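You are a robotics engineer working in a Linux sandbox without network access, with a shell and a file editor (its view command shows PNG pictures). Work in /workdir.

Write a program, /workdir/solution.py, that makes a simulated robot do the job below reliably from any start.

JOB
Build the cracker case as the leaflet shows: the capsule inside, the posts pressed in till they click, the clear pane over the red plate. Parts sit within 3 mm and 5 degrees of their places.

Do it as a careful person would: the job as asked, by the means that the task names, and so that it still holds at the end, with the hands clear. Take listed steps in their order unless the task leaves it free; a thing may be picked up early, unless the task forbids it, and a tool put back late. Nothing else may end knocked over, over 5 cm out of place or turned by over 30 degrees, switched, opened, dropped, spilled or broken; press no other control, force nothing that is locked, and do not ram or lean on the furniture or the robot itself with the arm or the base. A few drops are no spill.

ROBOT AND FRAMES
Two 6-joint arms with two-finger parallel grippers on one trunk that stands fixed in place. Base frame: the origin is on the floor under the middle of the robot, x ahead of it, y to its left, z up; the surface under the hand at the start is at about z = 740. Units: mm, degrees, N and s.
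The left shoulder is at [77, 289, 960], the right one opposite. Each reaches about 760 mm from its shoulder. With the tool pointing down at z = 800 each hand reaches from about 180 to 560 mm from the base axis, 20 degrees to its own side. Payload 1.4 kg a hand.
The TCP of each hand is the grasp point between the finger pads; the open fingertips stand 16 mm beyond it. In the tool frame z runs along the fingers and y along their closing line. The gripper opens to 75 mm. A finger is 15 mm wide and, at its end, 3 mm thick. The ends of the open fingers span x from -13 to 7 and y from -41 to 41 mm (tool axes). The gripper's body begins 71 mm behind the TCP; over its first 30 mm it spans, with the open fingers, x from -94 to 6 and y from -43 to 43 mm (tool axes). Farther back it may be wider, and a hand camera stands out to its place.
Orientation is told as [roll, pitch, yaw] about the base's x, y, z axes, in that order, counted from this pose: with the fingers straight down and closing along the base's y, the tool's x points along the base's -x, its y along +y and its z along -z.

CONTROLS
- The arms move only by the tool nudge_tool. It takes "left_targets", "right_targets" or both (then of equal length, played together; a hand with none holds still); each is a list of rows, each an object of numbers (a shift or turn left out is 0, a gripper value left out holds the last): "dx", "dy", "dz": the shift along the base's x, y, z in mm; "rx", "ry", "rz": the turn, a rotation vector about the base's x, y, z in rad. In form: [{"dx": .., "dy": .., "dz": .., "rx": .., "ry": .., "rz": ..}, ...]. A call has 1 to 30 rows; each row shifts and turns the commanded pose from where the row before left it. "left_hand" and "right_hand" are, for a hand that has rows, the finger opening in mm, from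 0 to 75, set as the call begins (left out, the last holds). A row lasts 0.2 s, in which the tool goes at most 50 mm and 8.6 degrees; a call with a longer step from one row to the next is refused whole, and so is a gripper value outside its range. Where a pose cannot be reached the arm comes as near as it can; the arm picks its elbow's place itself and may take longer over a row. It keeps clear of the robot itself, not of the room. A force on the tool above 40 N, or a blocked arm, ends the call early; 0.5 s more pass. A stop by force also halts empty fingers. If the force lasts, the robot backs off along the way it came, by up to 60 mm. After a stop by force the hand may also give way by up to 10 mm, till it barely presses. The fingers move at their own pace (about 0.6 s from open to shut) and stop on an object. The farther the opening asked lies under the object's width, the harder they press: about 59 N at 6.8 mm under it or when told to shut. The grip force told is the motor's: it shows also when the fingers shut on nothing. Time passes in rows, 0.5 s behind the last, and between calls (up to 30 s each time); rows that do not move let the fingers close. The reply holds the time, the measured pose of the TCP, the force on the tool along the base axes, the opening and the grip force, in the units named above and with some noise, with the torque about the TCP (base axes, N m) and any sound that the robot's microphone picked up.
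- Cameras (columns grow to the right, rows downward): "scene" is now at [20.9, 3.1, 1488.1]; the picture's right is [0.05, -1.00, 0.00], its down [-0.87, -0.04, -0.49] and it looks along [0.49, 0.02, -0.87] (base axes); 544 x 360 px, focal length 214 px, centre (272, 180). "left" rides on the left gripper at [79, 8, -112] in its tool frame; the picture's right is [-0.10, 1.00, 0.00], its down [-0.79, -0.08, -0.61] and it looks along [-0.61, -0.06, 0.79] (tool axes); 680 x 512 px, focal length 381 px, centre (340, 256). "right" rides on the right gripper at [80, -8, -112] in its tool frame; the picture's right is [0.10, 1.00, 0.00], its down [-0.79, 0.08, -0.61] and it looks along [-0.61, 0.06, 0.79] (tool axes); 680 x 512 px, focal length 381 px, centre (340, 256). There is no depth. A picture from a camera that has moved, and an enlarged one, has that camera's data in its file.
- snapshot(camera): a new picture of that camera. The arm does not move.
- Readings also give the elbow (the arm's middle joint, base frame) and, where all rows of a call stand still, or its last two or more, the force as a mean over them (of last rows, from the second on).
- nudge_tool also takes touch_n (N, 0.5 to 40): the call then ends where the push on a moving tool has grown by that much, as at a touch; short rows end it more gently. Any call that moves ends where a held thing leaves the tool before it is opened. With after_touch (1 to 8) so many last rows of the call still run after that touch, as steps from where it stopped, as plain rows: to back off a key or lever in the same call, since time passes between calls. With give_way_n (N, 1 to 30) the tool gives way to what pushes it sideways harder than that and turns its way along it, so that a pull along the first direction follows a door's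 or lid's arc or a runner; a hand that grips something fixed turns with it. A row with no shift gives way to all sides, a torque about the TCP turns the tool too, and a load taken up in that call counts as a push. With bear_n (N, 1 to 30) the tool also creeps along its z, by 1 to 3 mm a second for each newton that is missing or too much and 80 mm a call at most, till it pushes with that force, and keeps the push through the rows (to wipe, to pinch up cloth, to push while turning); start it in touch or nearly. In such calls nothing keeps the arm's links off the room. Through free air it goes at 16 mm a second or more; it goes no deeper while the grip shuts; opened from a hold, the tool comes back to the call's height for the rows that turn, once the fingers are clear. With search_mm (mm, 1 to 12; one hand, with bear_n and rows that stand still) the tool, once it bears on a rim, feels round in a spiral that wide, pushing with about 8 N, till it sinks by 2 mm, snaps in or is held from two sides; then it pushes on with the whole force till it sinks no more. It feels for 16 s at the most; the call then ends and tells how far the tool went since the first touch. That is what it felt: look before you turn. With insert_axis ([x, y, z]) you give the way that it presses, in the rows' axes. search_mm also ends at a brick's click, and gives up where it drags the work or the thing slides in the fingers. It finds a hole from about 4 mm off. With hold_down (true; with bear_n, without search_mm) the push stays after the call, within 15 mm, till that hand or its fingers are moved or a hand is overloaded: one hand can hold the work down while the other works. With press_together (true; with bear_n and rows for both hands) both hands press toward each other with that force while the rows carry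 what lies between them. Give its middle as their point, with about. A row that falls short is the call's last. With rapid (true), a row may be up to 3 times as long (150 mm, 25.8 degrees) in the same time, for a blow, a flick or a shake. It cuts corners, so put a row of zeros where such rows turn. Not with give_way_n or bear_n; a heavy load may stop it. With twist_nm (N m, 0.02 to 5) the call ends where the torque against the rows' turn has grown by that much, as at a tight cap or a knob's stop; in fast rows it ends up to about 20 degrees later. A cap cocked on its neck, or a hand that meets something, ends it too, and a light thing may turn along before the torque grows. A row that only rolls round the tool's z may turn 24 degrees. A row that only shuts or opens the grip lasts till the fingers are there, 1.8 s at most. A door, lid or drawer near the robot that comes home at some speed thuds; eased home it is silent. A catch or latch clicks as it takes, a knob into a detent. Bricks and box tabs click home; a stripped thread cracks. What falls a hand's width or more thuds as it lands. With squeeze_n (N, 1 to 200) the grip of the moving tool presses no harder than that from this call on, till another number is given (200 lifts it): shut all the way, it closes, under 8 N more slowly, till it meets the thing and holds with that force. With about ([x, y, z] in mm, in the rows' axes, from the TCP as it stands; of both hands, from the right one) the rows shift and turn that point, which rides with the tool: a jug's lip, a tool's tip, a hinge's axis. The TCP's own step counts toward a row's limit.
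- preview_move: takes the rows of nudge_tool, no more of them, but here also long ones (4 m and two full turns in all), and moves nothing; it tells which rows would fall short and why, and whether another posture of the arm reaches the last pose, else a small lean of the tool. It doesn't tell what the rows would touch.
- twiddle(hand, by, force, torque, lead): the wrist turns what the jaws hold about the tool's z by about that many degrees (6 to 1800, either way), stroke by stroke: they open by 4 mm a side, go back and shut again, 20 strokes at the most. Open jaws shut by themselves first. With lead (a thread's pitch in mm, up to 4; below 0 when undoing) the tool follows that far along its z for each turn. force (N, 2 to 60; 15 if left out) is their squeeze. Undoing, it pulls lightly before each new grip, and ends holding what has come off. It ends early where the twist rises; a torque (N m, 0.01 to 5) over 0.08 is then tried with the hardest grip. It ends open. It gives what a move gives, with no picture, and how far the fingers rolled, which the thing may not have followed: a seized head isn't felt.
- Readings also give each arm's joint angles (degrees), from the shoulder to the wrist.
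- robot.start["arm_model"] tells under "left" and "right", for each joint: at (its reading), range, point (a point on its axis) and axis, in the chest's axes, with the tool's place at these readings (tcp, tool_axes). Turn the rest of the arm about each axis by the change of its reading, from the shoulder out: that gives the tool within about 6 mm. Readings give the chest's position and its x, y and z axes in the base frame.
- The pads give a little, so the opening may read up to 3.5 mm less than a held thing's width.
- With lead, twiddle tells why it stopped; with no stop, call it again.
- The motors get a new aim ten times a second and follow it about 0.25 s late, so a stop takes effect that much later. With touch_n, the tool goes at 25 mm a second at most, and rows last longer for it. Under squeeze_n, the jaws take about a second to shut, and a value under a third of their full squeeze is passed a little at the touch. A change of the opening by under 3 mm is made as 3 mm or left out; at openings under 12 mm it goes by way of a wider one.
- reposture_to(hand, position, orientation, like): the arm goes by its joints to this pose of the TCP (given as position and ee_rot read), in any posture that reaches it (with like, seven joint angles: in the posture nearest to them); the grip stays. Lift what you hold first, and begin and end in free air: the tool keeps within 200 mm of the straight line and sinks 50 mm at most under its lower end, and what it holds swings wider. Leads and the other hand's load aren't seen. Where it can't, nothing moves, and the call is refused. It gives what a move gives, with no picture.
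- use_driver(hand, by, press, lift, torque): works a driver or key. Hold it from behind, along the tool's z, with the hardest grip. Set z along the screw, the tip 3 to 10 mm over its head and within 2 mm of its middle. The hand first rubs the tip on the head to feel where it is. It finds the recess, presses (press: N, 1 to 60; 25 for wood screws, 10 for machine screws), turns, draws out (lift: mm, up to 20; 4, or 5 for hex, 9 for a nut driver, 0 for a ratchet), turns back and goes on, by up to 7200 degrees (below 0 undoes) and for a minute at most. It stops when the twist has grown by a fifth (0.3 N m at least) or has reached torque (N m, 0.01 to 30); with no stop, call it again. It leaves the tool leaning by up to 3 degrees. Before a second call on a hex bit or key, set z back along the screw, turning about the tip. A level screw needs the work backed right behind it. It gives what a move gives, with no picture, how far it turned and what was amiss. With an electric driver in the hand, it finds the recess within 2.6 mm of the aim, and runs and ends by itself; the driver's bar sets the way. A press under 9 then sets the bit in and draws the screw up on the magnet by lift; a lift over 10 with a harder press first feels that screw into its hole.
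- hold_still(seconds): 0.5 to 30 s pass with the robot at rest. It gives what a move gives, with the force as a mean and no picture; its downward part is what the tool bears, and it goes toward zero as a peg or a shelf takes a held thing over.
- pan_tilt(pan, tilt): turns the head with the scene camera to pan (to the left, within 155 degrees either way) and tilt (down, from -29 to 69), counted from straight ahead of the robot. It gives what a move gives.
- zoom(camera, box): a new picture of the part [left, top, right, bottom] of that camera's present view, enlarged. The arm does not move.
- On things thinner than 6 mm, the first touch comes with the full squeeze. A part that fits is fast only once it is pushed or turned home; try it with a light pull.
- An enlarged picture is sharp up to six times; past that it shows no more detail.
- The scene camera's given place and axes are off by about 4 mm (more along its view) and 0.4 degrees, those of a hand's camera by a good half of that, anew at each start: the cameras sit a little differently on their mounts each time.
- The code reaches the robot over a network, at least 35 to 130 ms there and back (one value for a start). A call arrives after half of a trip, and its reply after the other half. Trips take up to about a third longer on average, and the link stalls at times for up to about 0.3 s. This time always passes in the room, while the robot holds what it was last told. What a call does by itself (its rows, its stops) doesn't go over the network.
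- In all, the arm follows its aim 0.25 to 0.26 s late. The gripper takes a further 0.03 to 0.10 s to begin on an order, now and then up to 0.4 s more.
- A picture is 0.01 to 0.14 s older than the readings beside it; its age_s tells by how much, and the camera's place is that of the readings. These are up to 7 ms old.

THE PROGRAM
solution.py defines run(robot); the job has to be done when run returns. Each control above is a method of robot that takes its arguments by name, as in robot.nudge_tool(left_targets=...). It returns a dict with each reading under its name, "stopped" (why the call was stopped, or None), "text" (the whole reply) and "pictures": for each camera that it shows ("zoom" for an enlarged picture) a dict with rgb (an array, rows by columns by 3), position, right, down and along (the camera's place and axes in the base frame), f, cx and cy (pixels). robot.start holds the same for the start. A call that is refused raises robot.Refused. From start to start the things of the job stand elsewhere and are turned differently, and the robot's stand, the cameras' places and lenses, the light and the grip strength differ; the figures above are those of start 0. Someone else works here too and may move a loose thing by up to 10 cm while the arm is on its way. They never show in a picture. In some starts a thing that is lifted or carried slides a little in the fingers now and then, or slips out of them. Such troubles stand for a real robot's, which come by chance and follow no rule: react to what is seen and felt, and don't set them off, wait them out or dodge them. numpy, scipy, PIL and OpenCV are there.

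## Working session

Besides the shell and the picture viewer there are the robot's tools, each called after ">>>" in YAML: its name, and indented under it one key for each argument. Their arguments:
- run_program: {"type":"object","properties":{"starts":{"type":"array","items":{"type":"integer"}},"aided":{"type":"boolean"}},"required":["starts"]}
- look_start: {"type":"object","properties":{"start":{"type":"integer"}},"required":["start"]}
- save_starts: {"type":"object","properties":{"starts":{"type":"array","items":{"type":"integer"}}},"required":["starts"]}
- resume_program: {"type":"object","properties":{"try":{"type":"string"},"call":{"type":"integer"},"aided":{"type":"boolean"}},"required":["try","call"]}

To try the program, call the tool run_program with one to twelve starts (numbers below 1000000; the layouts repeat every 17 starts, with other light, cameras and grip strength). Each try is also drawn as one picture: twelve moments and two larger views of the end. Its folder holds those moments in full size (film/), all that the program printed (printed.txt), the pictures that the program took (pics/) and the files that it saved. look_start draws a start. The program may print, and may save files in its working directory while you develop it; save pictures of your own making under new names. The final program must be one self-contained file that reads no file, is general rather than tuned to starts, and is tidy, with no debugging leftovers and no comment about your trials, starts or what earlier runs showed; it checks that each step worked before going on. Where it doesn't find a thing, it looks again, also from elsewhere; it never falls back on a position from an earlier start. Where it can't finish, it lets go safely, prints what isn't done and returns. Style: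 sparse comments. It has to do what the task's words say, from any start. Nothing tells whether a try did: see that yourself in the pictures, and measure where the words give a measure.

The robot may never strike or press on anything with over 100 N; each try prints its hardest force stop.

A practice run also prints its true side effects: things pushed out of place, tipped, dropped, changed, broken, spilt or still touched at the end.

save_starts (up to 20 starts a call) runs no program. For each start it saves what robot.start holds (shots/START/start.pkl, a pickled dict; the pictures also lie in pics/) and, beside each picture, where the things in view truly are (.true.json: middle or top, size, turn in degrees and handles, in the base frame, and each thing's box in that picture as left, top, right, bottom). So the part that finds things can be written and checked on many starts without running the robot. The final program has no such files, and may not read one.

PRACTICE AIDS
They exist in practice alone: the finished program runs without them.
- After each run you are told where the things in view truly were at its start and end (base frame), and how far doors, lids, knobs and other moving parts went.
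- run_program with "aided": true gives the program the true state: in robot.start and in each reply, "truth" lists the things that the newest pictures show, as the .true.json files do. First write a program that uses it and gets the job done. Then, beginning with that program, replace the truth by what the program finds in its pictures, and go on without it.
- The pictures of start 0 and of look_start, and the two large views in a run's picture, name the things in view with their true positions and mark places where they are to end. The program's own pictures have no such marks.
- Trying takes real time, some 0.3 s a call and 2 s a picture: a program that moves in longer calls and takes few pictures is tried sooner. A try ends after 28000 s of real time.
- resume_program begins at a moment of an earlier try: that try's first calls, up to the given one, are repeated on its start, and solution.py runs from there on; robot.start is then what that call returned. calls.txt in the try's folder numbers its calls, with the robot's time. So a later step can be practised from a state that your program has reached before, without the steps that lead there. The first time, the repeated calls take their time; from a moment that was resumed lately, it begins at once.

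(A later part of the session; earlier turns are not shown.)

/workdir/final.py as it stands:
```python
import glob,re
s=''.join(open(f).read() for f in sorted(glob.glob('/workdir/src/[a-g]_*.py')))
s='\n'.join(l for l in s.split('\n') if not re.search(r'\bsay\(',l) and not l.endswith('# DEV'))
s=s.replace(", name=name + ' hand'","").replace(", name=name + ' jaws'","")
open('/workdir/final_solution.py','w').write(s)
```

```bash
cd /workdir && python3 final.py && cp final_solution.py solution.py && python3 -m py_compile solution.py && wc -l solution.py && grep -nE "say\(|DEV|pickle|open\(|truth|os\.|import " solution.py
```

```text
1908 solution.py
6:import functools
7:import itertools
9:import cv2
10:import numpy as np
11:from scipy.linalg import block_diag
12:from scipy.spatial import ConvexHull
13:from scipy.spatial.distance import cdist
14:from scipy.spatial.transform import Rotation
666:        """Takes the hand's pose, as a fit has left it, for the truth."""
```

```bash
cd /workdir && sed -n 1,700p final_solution.py
```

```text
"""Builds the cracker case: capsule, posts, panes, top frame, lid.

Models of the parts are fitted to the edges in the pictures of all three cameras. The fits place the
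parts, and they teach each arm how far it truly is from its readings. Lengths in mm, angles in degrees.
"""
import functools
import itertools

import cv2
import numpy as np
from scipy.linalg import block_diag
from scipy.spatial import ConvexHull
from scipy.spatial.distance import cdist
from scipy.spatial.transform import Rotation

TABLE = 740.0
PLINTH_HEIGHT = 24.0
SOCKET = 70.0
POST_HEIGHT = 130.0
TENON = 14.0
PANE = 128.0
SKIRT = 11.5
PLUG = 7.0
DOWN = np.diag([-1.0, 1.0, -1.0, 1.0])


class Failed(Exception):
    """A step did not work."""


class Clicked(Failed):
    """The post in the hand has clicked home, which ends the move."""


# ---------------------------------------------------------------- poses

def shift(x=0.0, y=0.0, z=0.0):
    T = np.zeros(np.broadcast(x, y, z).shape + (4, 4)) + np.eye(4)
    T[..., 0, 3], T[..., 1, 3], T[..., 2, 3] = x, y, z
    return T


def turn(axis, degrees):
    i, j = {'x': (1, 2), 'y': (2, 0), 'z': (0, 1)}[axis]
    T = np.zeros(np.shape(degrees) + (4, 4)) + np.eye(4)
    T[..., i, i] = T[..., j, j] = np.cos(np.radians(degrees))
    T[..., j, i] = np.sin(np.radians(degrees))
    T[..., i, j] = -T[..., j, i]
    return T


def flat(x, y, z, yaw):
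    return shift(x, y, z) @ turn('z', yaw)


def raised(pose, height):
    return shift(z=height) @ pose


def pointing(yaw, tilt=0.0):
    """The tool pointing down, its fingers swung forward by tilt, then turned by yaw."""
    return turn('z', yaw) @ turn('y', -tilt) @ DOWN


def yaw_of(T):
    return float(np.degrees(np.arctan2(T[1, 0], T[0, 0])))


def wrap(angle, period=360.0):
    return (angle + period / 2) % period - period / 2


def inv(T):
    return np.linalg.inv(T)


def apply(T, points):
    points = np.asarray(points, float)
    if T.ndim == 2:
        return points @ T[:3, :3].T + T[:3, 3]
    return points @ np.swapaxes(T[..., :3, :3], -1, -2) + T[..., None, :3, 3]


def exp6(d):
    T = shift(*d[:3])
    T[:3, :3] = Rotation.from_rotvec(d[3:], degrees=True).as_matrix()
    return T


def log6(T):
    return np.r_[T[:3, 3], Rotation.from_matrix(T[:3, :3]).as_rotvec(degrees=True)]


def apart(A, B):
    d = log6(inv(A) @ B)
    return np.linalg.norm(d[:3]), np.linalg.norm(d[3:])


def between(A, B, count):
    """Poses on the straight way from A to B, B being the last."""
    d = log6(inv(A) @ B)
    return np.array([A @ exp6(d * (k + 1) / count) for k in range(count)])


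def grid(*axes):
    return [a.ravel().astype(float) for a in np.meshgrid(*axes, indexing='ij')]


# ---------------------------------------------------------------- shapes

# Shades against the table's: logarithms of brightness, of red over green and of blue over green.
COLOURS = dict(wood=(0, 0, 0), plinth=(-0.04, 0.11, 0), hole=(-0.55, 0.03, 0.1), red=(-0.09, 0.8, 0.16),
               blue=(-0.1, -0.5, 0.57), orange=(0.06, 0.3, -0.33), white=(0.22, -0.16, 0.21),
               metal=(-0.1, -0.03, 0.05), holder=(-0.07, 0, -0.05), black=(-0.27, -0.12, 0.23),
               glass=(0.05, -0.1, 0.1), robot=(-0.3, -0.15, 0.25))
SPREADS = dict(wood=(0.16, 0.055, 0.1), plinth=(0.2, 0.06, 0.1), red=(0.35, 0.33, 0.3), blue=(0.4, 0.27, 0.25),
               orange=(0.25, 0.15, 0.27), white=(0.2, 0.085, 0.11))
PAINT = {name: i for i, name in enumerate(COLOURS)}


class Shape:
    """Convex solids, each given as (corners, paint) or (corners, paint, paint of the top).

    bounds are boxes that hold the solids. marks are (points, paint, weight): where that paint shows,
    or with a weight below zero, where it doesn't.
    """

    def __init__(self, solids, bounds=None, marks=()):
        self.marks = marks
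        self.bounds = np.array([(c.min(0), c.max(0)) for c in bounds or [solid[0] for solid in solids]])
        planes, paints, owner, edges = [], [], [], []
        for k, (corners, paint, *top) in enumerate(solids):
            hull = ConvexHull(corners).equations
            hull = hull[np.unique(np.round(hull, 3) + 0.0, axis=0, return_index=True)[1]]
            on = (np.abs(corners @ hull[:, :3].T + hull[:, 3]) < 0.01).astype(int)
            edges += [corners[pair] for pair in np.argwhere(np.triu(on @ on.T >= 2, 1))]
            planes += list(hull)
            paints += [PAINT[top[0] if top and plane[2] > 0.9 else paint] for plane in hull]
            owner += [k] * len(hull)
        self.planes, self.paints, self.owner, self.edges = map(np.array, (planes, paints, owner, edges))
        self.starts = np.flatnonzero(np.diff(self.owner, prepend=-1))
        self.corners = np.vstack([solid[0] for solid in solids])
        self.middle = (self.corners.min(0) + self.corners.max(0)) / 2
        self.radius = np.linalg.norm(self.corners - self.middle, axis=1).max()

    def hit(self, origin, rays):
        """Depth of the first hit of each ray, and the plane that it hits."""
        slope = rays @ self.planes[:, :3].T
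        slope[np.abs(slope) < 1e-9] = 1e-9
        t = -(self.planes[:, :3] @ origin + self.planes[:, 3]) / slope
        entering = np.where(slope < 0, t, -np.inf)
        near = np.maximum.reduceat(entering, self.starts, axis=1)
        far = np.minimum.reduceat(np.where(slope > 0, t, np.inf), self.starts, axis=1)
        near[(near > far) | (near < 20)] = np.inf
        first = near.argmin(1)
        return near.min(1), np.where(self.owner == first[:, None], entering, -np.inf).argmax(1)


def box(x, y, z):
    spans = [s if isinstance(s, tuple) else (-s, s) for s in (x, y, z)]
    return np.array(list(itertools.product(*spans)), float)


def drum(radius, z, sides=32):
    a = np.arange(sides) * 2 * np.pi / sides
    return np.array([(radius * np.cos(t), radius * np.sin(t), h) for t in a for h in z])


def around(corners, count=4):
    return [apply(turn('z', k * 360 / count), corners) for k in range(count)]


def ring(inner, outer, z, count=24):
    c, s = np.cos(np.pi / count), np.sin(np.pi / count)
    return around(np.array([(r * c, r * s * k, h) for r in (inner, outer) for k in (-1, 1) for h in z]), count)


def square(half, z, count=4):
    return np.vstack(around(np.c_[np.full(count, half), np.linspace(-half, half, count, False), np.full(count, z)]))


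def spots(x, y, z):
    return np.array(grid(x, y, z)).T


def painted(solids, *paints):
    return [(corners, *paints) for corners in solids]


@functools.cache
def hand_shape(opening, side):
    """Fingers, slide, barrel, wrist and camera of a gripper, in its tool frame."""
    solids = []
    for s in (-1, 1):
        def cut(z, back, thick):
            return [(x, s * (opening / 2 + y), z) for x in (back, 7) for y in (0, thick)]
        solids += [np.array(cut(16, -9, 3) + cut(-14, -37, 8)), np.array(cut(-14, -37, 8) + cut(-48, -70, 28))]
    wide = max(52.0, opening / 2 + 28)
    solids += [box((-94, 8), wide, (-88, -48)), drum(31, (-150, -88), 8) - (44, 0, 0),
               box((-15, 85), (8 * side - 6, 8 * side + 6), (-130, -116)),
               box((70, 102), (8 * side - 14, 8 * side + 14), (-137, -105))]
    return Shape(painted(solids, 'robot'))


UPPER_ARM = Shape([(box(45, 45, (0, 300)), 'robot')])
FOREARM = Shape([(box((-30, 280), 45, (15, 105)), 'robot')])

# The plinth's frame lies on its top face, with the red plate toward -y; a post's at its shoulder;
# a pane's in the middle of its lower edge; the others' in the middle of their undersides.
PLINTH = Shape([(box(90, 90, (-PLINTH_HEIGHT, 0)), 'plinth'), (box(52, (-92, -78), (-PLINTH_HEIGHT + 1, 0.3)), 'red')]
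               + painted(around(box(6.6, 6.6, (-1, 0.05)) + (SOCKET, SOCKET, 0)), 'hole')
               + painted(ring(21.2, 25.2, (3, 7)), 'white'),
               [box(90, (-92, 90), (-PLINTH_HEIGHT, 0)), box(22, 22, (0, 7))],
               [(np.vstack([square(83, 0, 5), square(45, 0, 2)]), 'plinth', 1), (square(100, 0, 5), 'plinth', -1),
                (drum(23.2, [7], 12), 'white', 0.7), (drum(32, [7], 12), 'white', -0.7),
                (spots(range(-40, 41, 20), -85, 0), 'red', 0.7), (spots(range(-40, 41, 20), -70, 0), 'red', -0.7)])
POST = Shape(painted(around(box((2, 10), (2, 10), (0, POST_HEIGHT))) + [box(5, 5, (0, POST_HEIGHT))], 'metal', 'white')
             + [(np.vstack([box(6, 6, (2 - TENON, 0)), square(4, -TENON, 1)]), 'black')],
             [box(10, 10, (0, POST_HEIGHT)), box(6, 6, (-TENON, 0))],
             [(square(5, POST_HEIGHT, 1), 'white', 1), (square(17, POST_HEIGHT, 2), 'white', -1)])
BLUE_PANE = Shape([(box(PANE / 2, 1.5, (0, PANE)), 'blue')], None,
                  [(spots((-57, -20, 20, 57), 0, (95, 120)), 'blue', 1), (spots((-73, 73), 0, (120, 138)), 'blue', -0.7)])
CLEAR_PANE = Shape(painted([box(58, 1.7, (z, z + 6)) for z in (6, 116)] + [box((x, x + 6), 1.7, (6, 122)) for x in (-58, 52)], 'metal')
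                   + [(box(PANE / 2, 1.5, (0, PANE)), 'glass')], [box(PANE / 2, 1.5, (0, PANE))],
                   [(spots((-50, -20, 20, 50), 0, 120), 'white', 1), (spots((-50, -20, 20, 50), 0, 120), 'blue', -1),
                    (spots((-75, 75), 0, (120, 138)), 'white', -0.7)])
CAPSULE = Shape([(drum(20, (0, 23)), 'white'), (drum(20.5, (23, 32)), 'orange')], [box(19, 19, (0, 32))],
                [(drum(17, [32], 8), 'orange', 1), (drum(31, [32], 8), 'orange', -1)])
FRAME = Shape(painted(around(box((50, 86), 86, (SKIRT, 20))) + around(box((83, 86), 86, (0, SKIRT))), 'blue'),
              around(box((50, 86), 86, (0, 20))),
              [(np.vstack([square(57, 20), square(80, 20)]), 'blue', 1), (np.vstack([square(36, 20), square(100, 20)]), 'blue', -1)])
LID = Shape([(box(59, 59, (PLUG, 11)), 'red'), (np.vstack([box(48.5, 48.5, (2, PLUG)), square(46.5, 0, 1)]), 'red'),
             (np.vstack([drum(11, [11], 24), drum(13, [33], 24), drum(10, [37], 24)]), 'black')],
            [box(59, 59, (0, 11)), box(10, 10, (11, 37))], [(square(53, 11), 'red', 1), (square(68, 11), 'red', -1)])
POST_SLOTS = (-78, -26, 26, 78)
POST_HOLDER = Shape([(box(105, 28, (0, 22)), 'holder')] + [(box(6.6, 6.6, (21, 22.05)) + (x, 0, 0), 'hole') for x in POST_SLOTS],
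                    [box(105, 28, (0, 22))])
PANE_SLOTS = (-67.5, -22.5, 22.5, 67.5)
PANE_HOLDER = Shape(painted([box(60, 90, (0, 10))] + [box(50, (y + a, y + b), (10, 34)) for y in PANE_SLOTS
                                                     for a, b in ((-10, -2), (2, 10))], 'holder'),
                    [box(60, 90, (0, 10)), box(50, 77.5, (10, 34))])


# ---------------------------------------------------------------- fitting models to pictures

FEATURES = np.array([[1 / 3, 1, 0], [1 / 3, -1, -1], [1 / 3, 0, 1]], np.float32) * np.float32([0.5, 1, 1])
SHADES = np.array(list(COLOURS.values()))


class Node:
    """A pose relative to a parent, with its uncertainty along and about its own axes."""

    def __init__(self, T, sigma=0.0, parent=None, shape=None, name=''):
        self.parent, self.shape, self.name = parent, shape, name
        self.put(T, sigma)

    def put(self, T, sigma):
        self.T = T.copy()
        sigma = np.ravel(sigma).astype(float)
        self.cov = np.diag(np.repeat(sigma, 6 // len(sigma)) ** 2 + 1e-8)

    def loosen(self, sigma, frame=np.eye(4)):
        """Adds uncertainty along and about the axes of a frame that is given in the node's own."""
        sigma, R = np.ravel(sigma).astype(float), frame[:3, :3]
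        root = np.block([[R, np.radians(np.cross(frame[:3, 3], R.T).T)], [0 * R, R]]) * np.repeat(sigma, 6 // len(sigma))
        self.cov = self.cov + root @ root.T

    def attach(self, parent, sigma):
        pose = self.pose
        self.parent = parent
        self.put(inv(parent.pose) @ pose if parent else pose, sigma)

    @property
    def pose(self):
        return self.parent.pose @ self.T if self.parent else self.T

    @property
    def at(self):
        return self.pose[:3, 3]

    def chain(self):
        return [self] + (self.parent.chain() if self.parent else [])


class View:
    """A picture and the node of the camera that took it."""

    def __init__(self, picture, camera):
        self.rgb, self.camera, self.f = np.ascontiguousarray(picture['rgb'][:, :, :3]), camera, float(picture['f'])
        self.centre = np.array([picture['cx'], picture['cy']]) - 0.5
        self.size = np.array(self.rgb.shape[1::-1])

    def smooth(self):
        return cv2.GaussianBlur(self.rgb.astype(np.float32), (0, 0), 0.7)

    def shades(self):
        return np.log(self.smooth + 20) @ FEATURES

    def project(self, points):
        p = apply(inv(self.camera.pose), points)
        return p[..., :2] / np.maximum(p[..., 2:], 1.0) * self.f + self.centre

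    def inside(self, pixels, margin=0):
        return ((pixels > margin) & (pixels < self.size - 1 - margin)).all(-1)

    def rays(self, pixels):
        d = (np.asarray(pixels, float) - self.centre) / self.f
        return np.concatenate([d, np.ones_like(d[..., :1])], -1) @ self.camera.pose[:3, :3].T

    def cast(self, pixels, bodies):
        """Depth, paint and normal of what the model shows at these pixels."""
        rays, origin = self.rays(pixels), self.camera.at
        depth, paint, normal = np.full(len(rays), np.inf), np.zeros(len(rays), int), np.zeros((len(rays), 3))
        unit = rays / np.linalg.norm(rays, axis=1, keepdims=True)
        for body in bodies:
            T, shape = body.pose, body.shape
            to_middle = apply(T, shape.middle) - origin
            near = np.flatnonzero(to_middle @ to_middle - (unit @ to_middle) ** 2 < shape.radius ** 2)
            if len(near):
                t, plane = shape.hit(apply(inv(T), origin), rays[near] @ T[:3, :3])
                closer = t < depth[near]
                near, plane = near[closer], plane[closer]
                depth[near], paint[near] = t[closer], shape.paints[plane]
                normal[near] = shape.planes[plane, :3] @ T[:3, :3].T
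        return depth, paint, normal


class Edges:
    """Points along the edges of one body that a view should show."""

    def __init__(self, view, body, scene, spacing=7.0):
        self.view, self.body = view, body
        T, edges = body.pose, body.shape.edges
        to_camera = inv(view.camera.pose) @ T
        ends = apply(to_camera, edges)
        length = np.linalg.norm(np.diff(view.project(apply(T, edges)), axis=1)[:, 0], axis=1)
        count = np.where((ends[..., 2].max(1) > 25) & (length > 2), np.clip(length // spacing, 1, 120), 0).astype(int)
        edge = np.repeat(np.arange(len(edges)), count)
        along = (np.arange(len(edge)) - np.repeat(np.cumsum(count) - count, count) + 0.5) / count[edge]
        direction = edges[edge, 1] - edges[edge, 0]
        points = edges[edge, 0] + direction * along[:, None]
        depth = apply(to_camera, points)[:, 2]
        pixels = view.project(apply(T, points))
        keep = view.inside(pixels, 4) & (depth > 25)
        edge, direction, points, depth, pixels = (a[keep] for a in (edge, direction, points, depth, pixels))
< truncated lines 348-391 >
...-1e-6), -0.6, 0.6)

    def misfit(self):
        now = self.view.project(apply(self.body.pose, self.points))
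        return self.offset - ((now - self.pixels) * self.normal).sum(1)[:, None]

    def slack(self):
        return np.hypot(0.45, 0.12 * self.view.f / self.depth)

    def matched(self):
        near = np.abs(self.misfit()) < 2.5 * self.slack()[:, None]
        return np.minimum(2 * (self.strength * near).max(1), 1)

    def jacobian(self, nodes):
        """Pixels (points, 2) that the points move for each freedom of the nodes."""
        camera, world = self.view.camera.pose, apply(self.body.pose, self.points)
        p = apply(inv(camera), world)
        g = (camera[:3, :2].T - (p[:, :2] / p[:, 2:])[..., None] * camera[:3, 2]) * (self.view.f / p[:, 2])[:, None, None]
        J = np.zeros((len(p), 2, 6 * len(nodes)))
        moves, sees = self.body.chain(), self.view.camera.chain()
        for k, node in enumerate(nodes):
            sign = (node in moves) - (node in sees)
            if sign:
                T = node.pose
                J[..., 6 * k:6 * k + 3] = sign * g @ T[:3, :3]
                J[..., 6 * k + 3:6 * k + 6] = sign * np.radians(np.cross((world - T[:3, 3])[:, None], g) @ T[:3, :3])
        return J


def visible_edges(views, bodies, scene, spacing=7.0):
    return [e for e in (Edges(v, b, scene, spacing) for v in views for b in bodies) if len(e)]


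def scatter(views, bodies, scene, node, rng):
    """The step of a node, within its uncertainty, that brings the bodies' edges onto those of the pictures."""
    groups = visible_edges(views, bodies, scene, 14.0)
    if not groups:
        return np.zeros(6)
    root = np.linalg.cholesky(node.cov)
    slopes = [(e.jacobian([node]) @ root).astype(np.float32) for e in groups]
    motion = np.vstack(slopes).reshape(-1, 6)
    metric = motion.T @ motion / len(motion)
    total = sum(e.trust.sum() for e in groups)
    tries = np.vstack([np.zeros(6), rng.normal(size=(900, 6)) * 1.3])
    widest = np.clip(np.sqrt(np.trace(metric)) / 3, 2, 9)
    for blur in np.geomspace(widest, 1.2, 5):
        images = {view: cv2.GaussianBlur(view.shades, (0, 0), blur) for view in views}
        score = -0.003 * total * (tries ** 2).sum(1)
        for e, J in zip(groups, slopes):
            at = e.pixels[:, None].astype(np.float32) + (J @ tries.T.astype(np.float32)).transpose(0, 2, 1)
            across = (e.normal[:, None] * blur * 1.2).astype(np.float32)
            change = np.subtract(*(cv2.remap(images[e.view], at + k * across, None, cv2.INTER_LINEAR,
                                             borderMode=cv2.BORDER_REPLICATE) for k in (1, -1)))
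            r = np.clip(e.response(change) * 0.6, -0.5, 1)
            score += (e.trust * np.where(e.known, 1, 0.6 / blur ** 0.5)) @ r
        leaders = []
        for i in np.argsort(-score)[:200]:
            if len(leaders) < 8 and all((tries[i] - o) @ metric @ (tries[i] - o) > (0.5 * blur) ** 2 for o in leaders):
                leaders.append(tries[i])
        spread = np.linalg.cholesky(np.linalg.inv(metric / (0.45 * blur) ** 2 + np.eye(6) * 2))
        tries = np.vstack([leaders, np.repeat(leaders, 50, 0) + rng.normal(size=(50 * len(leaders), 6)) @ spread.T])
    return root @ tries[0]


def fit(views, bodies, scene, nodes, rough=(), reach=7):
    """Moves the nodes till the bodies' edges lie on those of the views, and narrows their uncertainty.

    rough lists (views, bodies, node) for nodes that have to be searched for first.
    """
    priors = [node.T.copy() for node in nodes]
    belief = np.zeros((6 * len(nodes),) * 2)
    for k, node in enumerate(nodes):
        belief[6 * k:6 * k + 6, 6 * k:6 * k + 6] = np.linalg.inv(node.cov)
    rng = np.random.default_rng(0)
    for some, guides, node in rough:
        node.T = node.T @ exp6(scatter(some, guides, scene, node, rng))
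    groups, H = [], belief
    for widths in ((reach / 2, reach / 3, reach / 4), (reach / 4, reach / 7, 0, 0, 0)):
        groups = visible_edges(views, bodies, scene)
        for e in groups:
            e.search(int(max(4, 2.2 * widths[0])))
            e.slopes = np.einsum('ni,nij->nj', e.normal, e.jacobian(nodes))
        for width in widths:
            H = belief.copy()
            pull = -belief @ np.concatenate([log6(inv(T) @ node.T) for T, node in zip(priors, nodes)])
            for e in groups:
                r, sigma = e.misfit(), np.hypot(e.slack(), width)[:, None]
                w = e.strength * np.exp(-0.5 * (r / (1.3 * sigma)) ** 2)
                w *= e.trust[:, None] / (w.sum(1, keepdims=True) + 0.15) / sigma ** 2
                H += e.slopes.T @ (e.slopes * w.sum(1)[:, None])
                pull += e.slopes.T @ (w * r).sum(1)
            for node, step in zip(nodes, np.linalg.solve(H, pull).reshape(-1, 6)):
                node.T = node.T @ exp6(step)
    cov = np.linalg.inv(H)
    for k, node in enumerate(nodes):
        node.cov = cov[6 * k:6 * k + 6, 6 * k:6 * k + 6]
    return Match(groups, nodes)


class Match:
    """The outcome of a fit: which of the expected edges were found."""

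    def __init__(self, groups, nodes):
        self.groups, self.nodes = groups, nodes
        self.found = [e.matched() for e in groups]

    def tally(self, body=None, camera=None):
        pairs = [(e.trust, found) for e, found in zip(self.groups, self.found)
                 if (body is None or body in e.body.chain()) and camera in (None, e.view.camera)]
        return sum(t @ f for t, f in pairs), sum(t.sum() for t, _ in pairs)

    def share(self, body=None, camera=None):
        found, total = self.tally(body, camera)
        return found / (total + 1.0)

    def weakest(self, body):
        """The share of a body's edges that were found, in the level direction in which it is least."""
        ways = np.array([(1, 0), (0.7, 0.7), (0, 1), (-0.7, 0.7)]).T
        k, found, total = 6 * self.nodes.index(body), 0.0, 0.0
        for e, matched in zip(self.groups, self.found):
            if body in e.body.chain():
                weight = (e.slopes[:, k:k + 2] @ ways * (e.depth / e.view.f)[:, None]) ** 2 * e.trust[:, None]
                found, total = found + matched @ weight, total + weight.sum(0)
        return float(np.min((found + 0.25) / (total + 0.5)))


# ---------------------------------------------------------------- the arms

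# Joints: swing, shoulder, elbow, wrist pitch, wrist roll, spin.
RANGE = np.array([(-120, 120), (-60, 116), (22, 172), (-87, 87), (-86, 86), (-117, 117)], float)
STRAIGHT = 13.76  # the elbow's angle at which the arm is longest
AXES = (2, 1, 1, 1, 0, 2)
TOOL = DOWN @ shift(44, 0, 166.3)
STIFFNESS = np.array([1.4, 1.4, 1.4, 0.175, 0.175, 0.175])  # N m a degree
FRICTION = np.array([0.2, 0.6, 0.4, 0.3, 0.25, 0.3])  # degrees of lag
ROW_KEYS = ('dx', 'dy', 'dz', 'rx', 'ry', 'rz')


def links(side, q):
    """The frames after each of the six joints, and the tool's."""
    q = np.moveaxis(np.asarray(q, float), -1, 0)
    steps = (shift(60, 300 * side, 960) @ turn('z', q[0]), shift(20) @ turn('y', q[1]),
             shift(z=264) @ turn('y', q[2] - 90), shift(245, 0, 60) @ turn('y', q[3] - 90),
             shift(z=-74) @ turn('x', q[4]), turn('z', q[5]), TOOL)
    return list(itertools.accumulate(steps, np.matmul))


def joints(side, T):
    """Joint angles for tool poses; out of reach, the elbow's falls below its range."""
    W = T @ inv(TOOL)
    x, y, z = W[..., 0, 3] - 60, W[..., 1, 3] - 300 * side, W[..., 2, 3] - 960
    swing = np.arctan2(y, x)
    c, s = np.cos(swing)[..., None], np.sin(swing)[..., None]
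    out, across = c * W[..., 0, :3] + s * W[..., 1, :3], c * W[..., 1, :3] - s * W[..., 0, :3]
    pitch = np.arctan2(out[..., 2], W[..., 2, 2])
    r, z = np.hypot(x, y) - 20 + 74 * np.sin(pitch), z + 74 * np.cos(pitch)
    upper, fore = 264.0, np.hypot(245, 60)
    cosine = (r * r + z * z - upper ** 2 - fore ** 2) / (2 * upper * fore)
    wanted = np.arccos(np.clip(cosine, -1, 1)) - np.maximum(cosine - 1, 0)
    bend, kink = np.maximum(wanted, np.radians(RANGE[2, 0] - STRAIGHT)), np.radians(STRAIGHT)
    shoulder = np.arctan2(r, z) - np.arctan2(fore * np.sin(bend), upper + fore * np.cos(bend))
    return np.degrees(np.stack([swing, shoulder, wanted + kink, pitch + np.pi - shoulder - bend - kink,
                                -np.arcsin(np.clip(across[..., 2], -1, 1)),
                                np.arctan2(across[..., 0], across[..., 1])], -1))


def leeway(q):
    return np.minimum(q - RANGE[:, 0], RANGE[:, 1] - q).min(-1)


def moments(frames, point, force):
    """The torque about each joint (N m) of a force (N) at a point."""
    return np.array([F[:3, a] @ np.cross(point - F[:3, 3], force) for F, a in zip(frames, AXES)]) / 1000


def posture(side, q):
    """The tool's motion for a degree of each joint, in its own axes, and the joints' load by the arm's weight."""
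    frames = links(side, q)
    tool = frames[6]
    J = np.array([np.r_[np.radians(np.cross(F[:3, a], tool[:3, 3] - F[:3, 3])) @ tool[:3, :3], F[:3, a] @ tool[:3, :3]]
                  for F, a in zip(frames, AXES)]).T
    load = sum(moments(frames, point, (0, 0, -weight)) * (np.arange(6) < carriers) for point, weight, carriers in
               ((frames[2][:3, 3], 12, 2), (frames[3][:3, 3], 10, 3), (apply(tool, (-35, 0, -100)), 9, 6)))
    return J, load


def camera_pose(picture):
    T = shift(*picture['position'])
    T[:3, :3] = Rotation.from_matrix(np.array([picture[k] for k in ('right', 'down', 'along')]).T).as_matrix()
    return T


class Calibration:
    """How far the tool truly is from its reading: a Gaussian process over the joints' errors."""

    OFFSET = np.array([1.2, 1.2, 1.2, 1.5, 1.2, 1.2])
    SAG = np.array([0, 0.15, 0.25, 0.8, 0.8, 0.8])
    DRIFT = 0.3
    PLAY = np.array([0.15, 0.05, 0.05, 0.1, 0.1, 0.1])
    FIXED = np.array([1.5, 1.5, 2.0, 0.3, 0.3, 0.3])
    NOISE = np.array([0.4, 0.4, 0.4, 0.1, 0.1, 0.1])

    def __init__(self, side):
        self.side, self.samples, self.errors, self.noises = side, [], [], []

    def kernel(self, A, B):
        (qa, Ja, la), (qb, Jb, lb) = (map(np.array, zip(*samples)) for samples in (A, B))
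        near = np.exp(-0.5 * ((qa[:, None] - qb) ** 2).sum(-1) / 30 ** 2)[..., None]
        shared = self.OFFSET ** 2 + self.SAG ** 2 * la[:, None] * lb + self.DRIFT ** 2 * near
        K = np.einsum('aij,abj,bkj->aibk', Ja, shared, Jb) + np.diag(self.FIXED ** 2)[None, :, None]
        return K.reshape(6 * len(A), 6 * len(B))

    def jitter(self, J):
        return J * self.PLAY ** 2 @ J.T + np.diag(self.NOISE ** 2)

    def add(self, q, error, cov):
        J, load = posture(self.side, q)
        self.samples = self.samples[-59:] + [(q, J, load)]
        self.errors = self.errors[-59:] + [error]
        self.noises = self.noises[-59:] + [cov + self.jitter(J)]
        self.inverse = np.linalg.inv(self.kernel(self.samples, self.samples) + block_diag(*self.noises))

    def predict(self, q):
        sample = [(q, *posture(self.side, q))]
        error, cov = np.zeros(6), self.kernel(sample, sample) + self.jitter(sample[0][1])
        if self.samples:
            k = self.kernel(sample, self.samples)
            gain = k @ self.inverse
            error, cov = gain @ np.concatenate(self.errors), cov - gain @ k.T
        return error, cov


class Arm:
    """One arm: its reading, the pose that it was told (aim), and where its hand truly is."""

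    def __init__(self, name, robot):
        self.name, self.side, self.robot = name, 1 if name == 'left' else -1, robot
        self.calibration = Calibration(self.side)
        self.hand, self.held = Node(np.eye(4)), None
        self.jaws = Node(np.eye(4), (0, 1.3, 0, 0.35, 0, 0.35), self.hand)
        self.anchor, self.rest, self.bias = np.zeros((3, 6))
        self.take(robot.start)
        self.aim, self.opening = self.read.copy(), self.width
        self.camera = Node(inv(self.read) @ camera_pose(robot.start['pictures'][name]), 0, self.hand)
        self.sight_jaws(View(robot.start['pictures'][name], self.camera))

    def sight_jaws(self, view):
        """Finds the middle between the open fingers, if their inner edges stand out."""
        t, y, edges = np.linspace(0.1, 0.9, 40)[:, None], np.arange(-7, 7.1, 0.2), []
        for s in (-1, 1):
            points = np.stack(np.broadcast_arrays(-9 - 28 * t, s * self.width / 2 + y, 16 - 30 * t), -1)
            pixels = view.project(apply(self.hand.pose, points)).astype(np.float32)
            light = cv2.remap(view.shades[..., 0].copy(), pixels, None, cv2.INTER_LINEAR)
            drop = np.median(-s * np.gradient(light, axis=1), axis=0)
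            edges += [y[drop.argmax()]] * int(drop.max() > 0.008)
        if len(edges) == 2 and -1 < edges[1] - edges[0] < 9:
            self.jaws.put(shift(y=np.mean(edges)), (0, 0.7, 0, 0.35, 0, 0.35))

    def take(self, reply):
        read = shift(*reply[self.name + '_position'])
        read[:3, :3] = Rotation.from_euler('xyz', reply[self.name + '_ee_rot'], degrees=True).as_matrix()
        self.reply, self.width = reply, float(reply[self.name + '_gripper_width'])
        self.hand.shape = hand_shape(round(self.width / 2) * 2, self.side)
        self.place(read @ DOWN)

    def place(self, read):
        self.read, self.q = read, joints(self.side, read)
        self.hand.T = read @ self.error(self.q)
        self.hand.cov = 2 * self.calibration.predict(self.q)[1]

    def error(self, q):
        near = np.exp(-0.5 * ((q - self.anchor) ** 2).sum() / 20 ** 2)
        return exp6(self.calibration.predict(q)[0] + near * self.rest)

    def learn(self):
        """Takes the hand's pose, as a fit has left it, for the truth."""
        error = log6(inv(self.read) @ self.hand.T)
        self.calibration.add(self.q, error, self.hand.cov)
        self.anchor, self.rest = self.q, error - self.calibration.predict(self.q)[0]

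    def reading_for(self, pose):
        """The joint readings at which the hand truly has this pose."""
        q = joints(self.side, pose)
        for _ in range(3):
            q = joints(self.side, pose @ inv(self.error(np.clip(q, *RANGE.T))))
        return q

    @property
    def load(self):
        """The held part's pose in the hand."""
        return self.jaws.T @ self.held.T

    @property
    def limbs(self):
        frames = links(self.side, joints(self.side, self.hand.pose))
        return [self.hand, Node(frames[1], shape=UPPER_ARM), Node(frames[2], shape=FOREARM)]

    @property
    def told(self):
        return joints(self.side, self.aim)

    @property
    def lag(self):
        return np.abs(self.told - self.q - self.bias).max()

    def play(self, qs, opening=None, **options):
        """Tells the arm these joint angles, a row each."""
        if opening is not None:
            self.opening = options[self.name + '_hand'] = float(round(np.clip(opening, 0, 75), 1))
        poses = links(self.side, np.clip(qs, *RANGE.T))[6]
```

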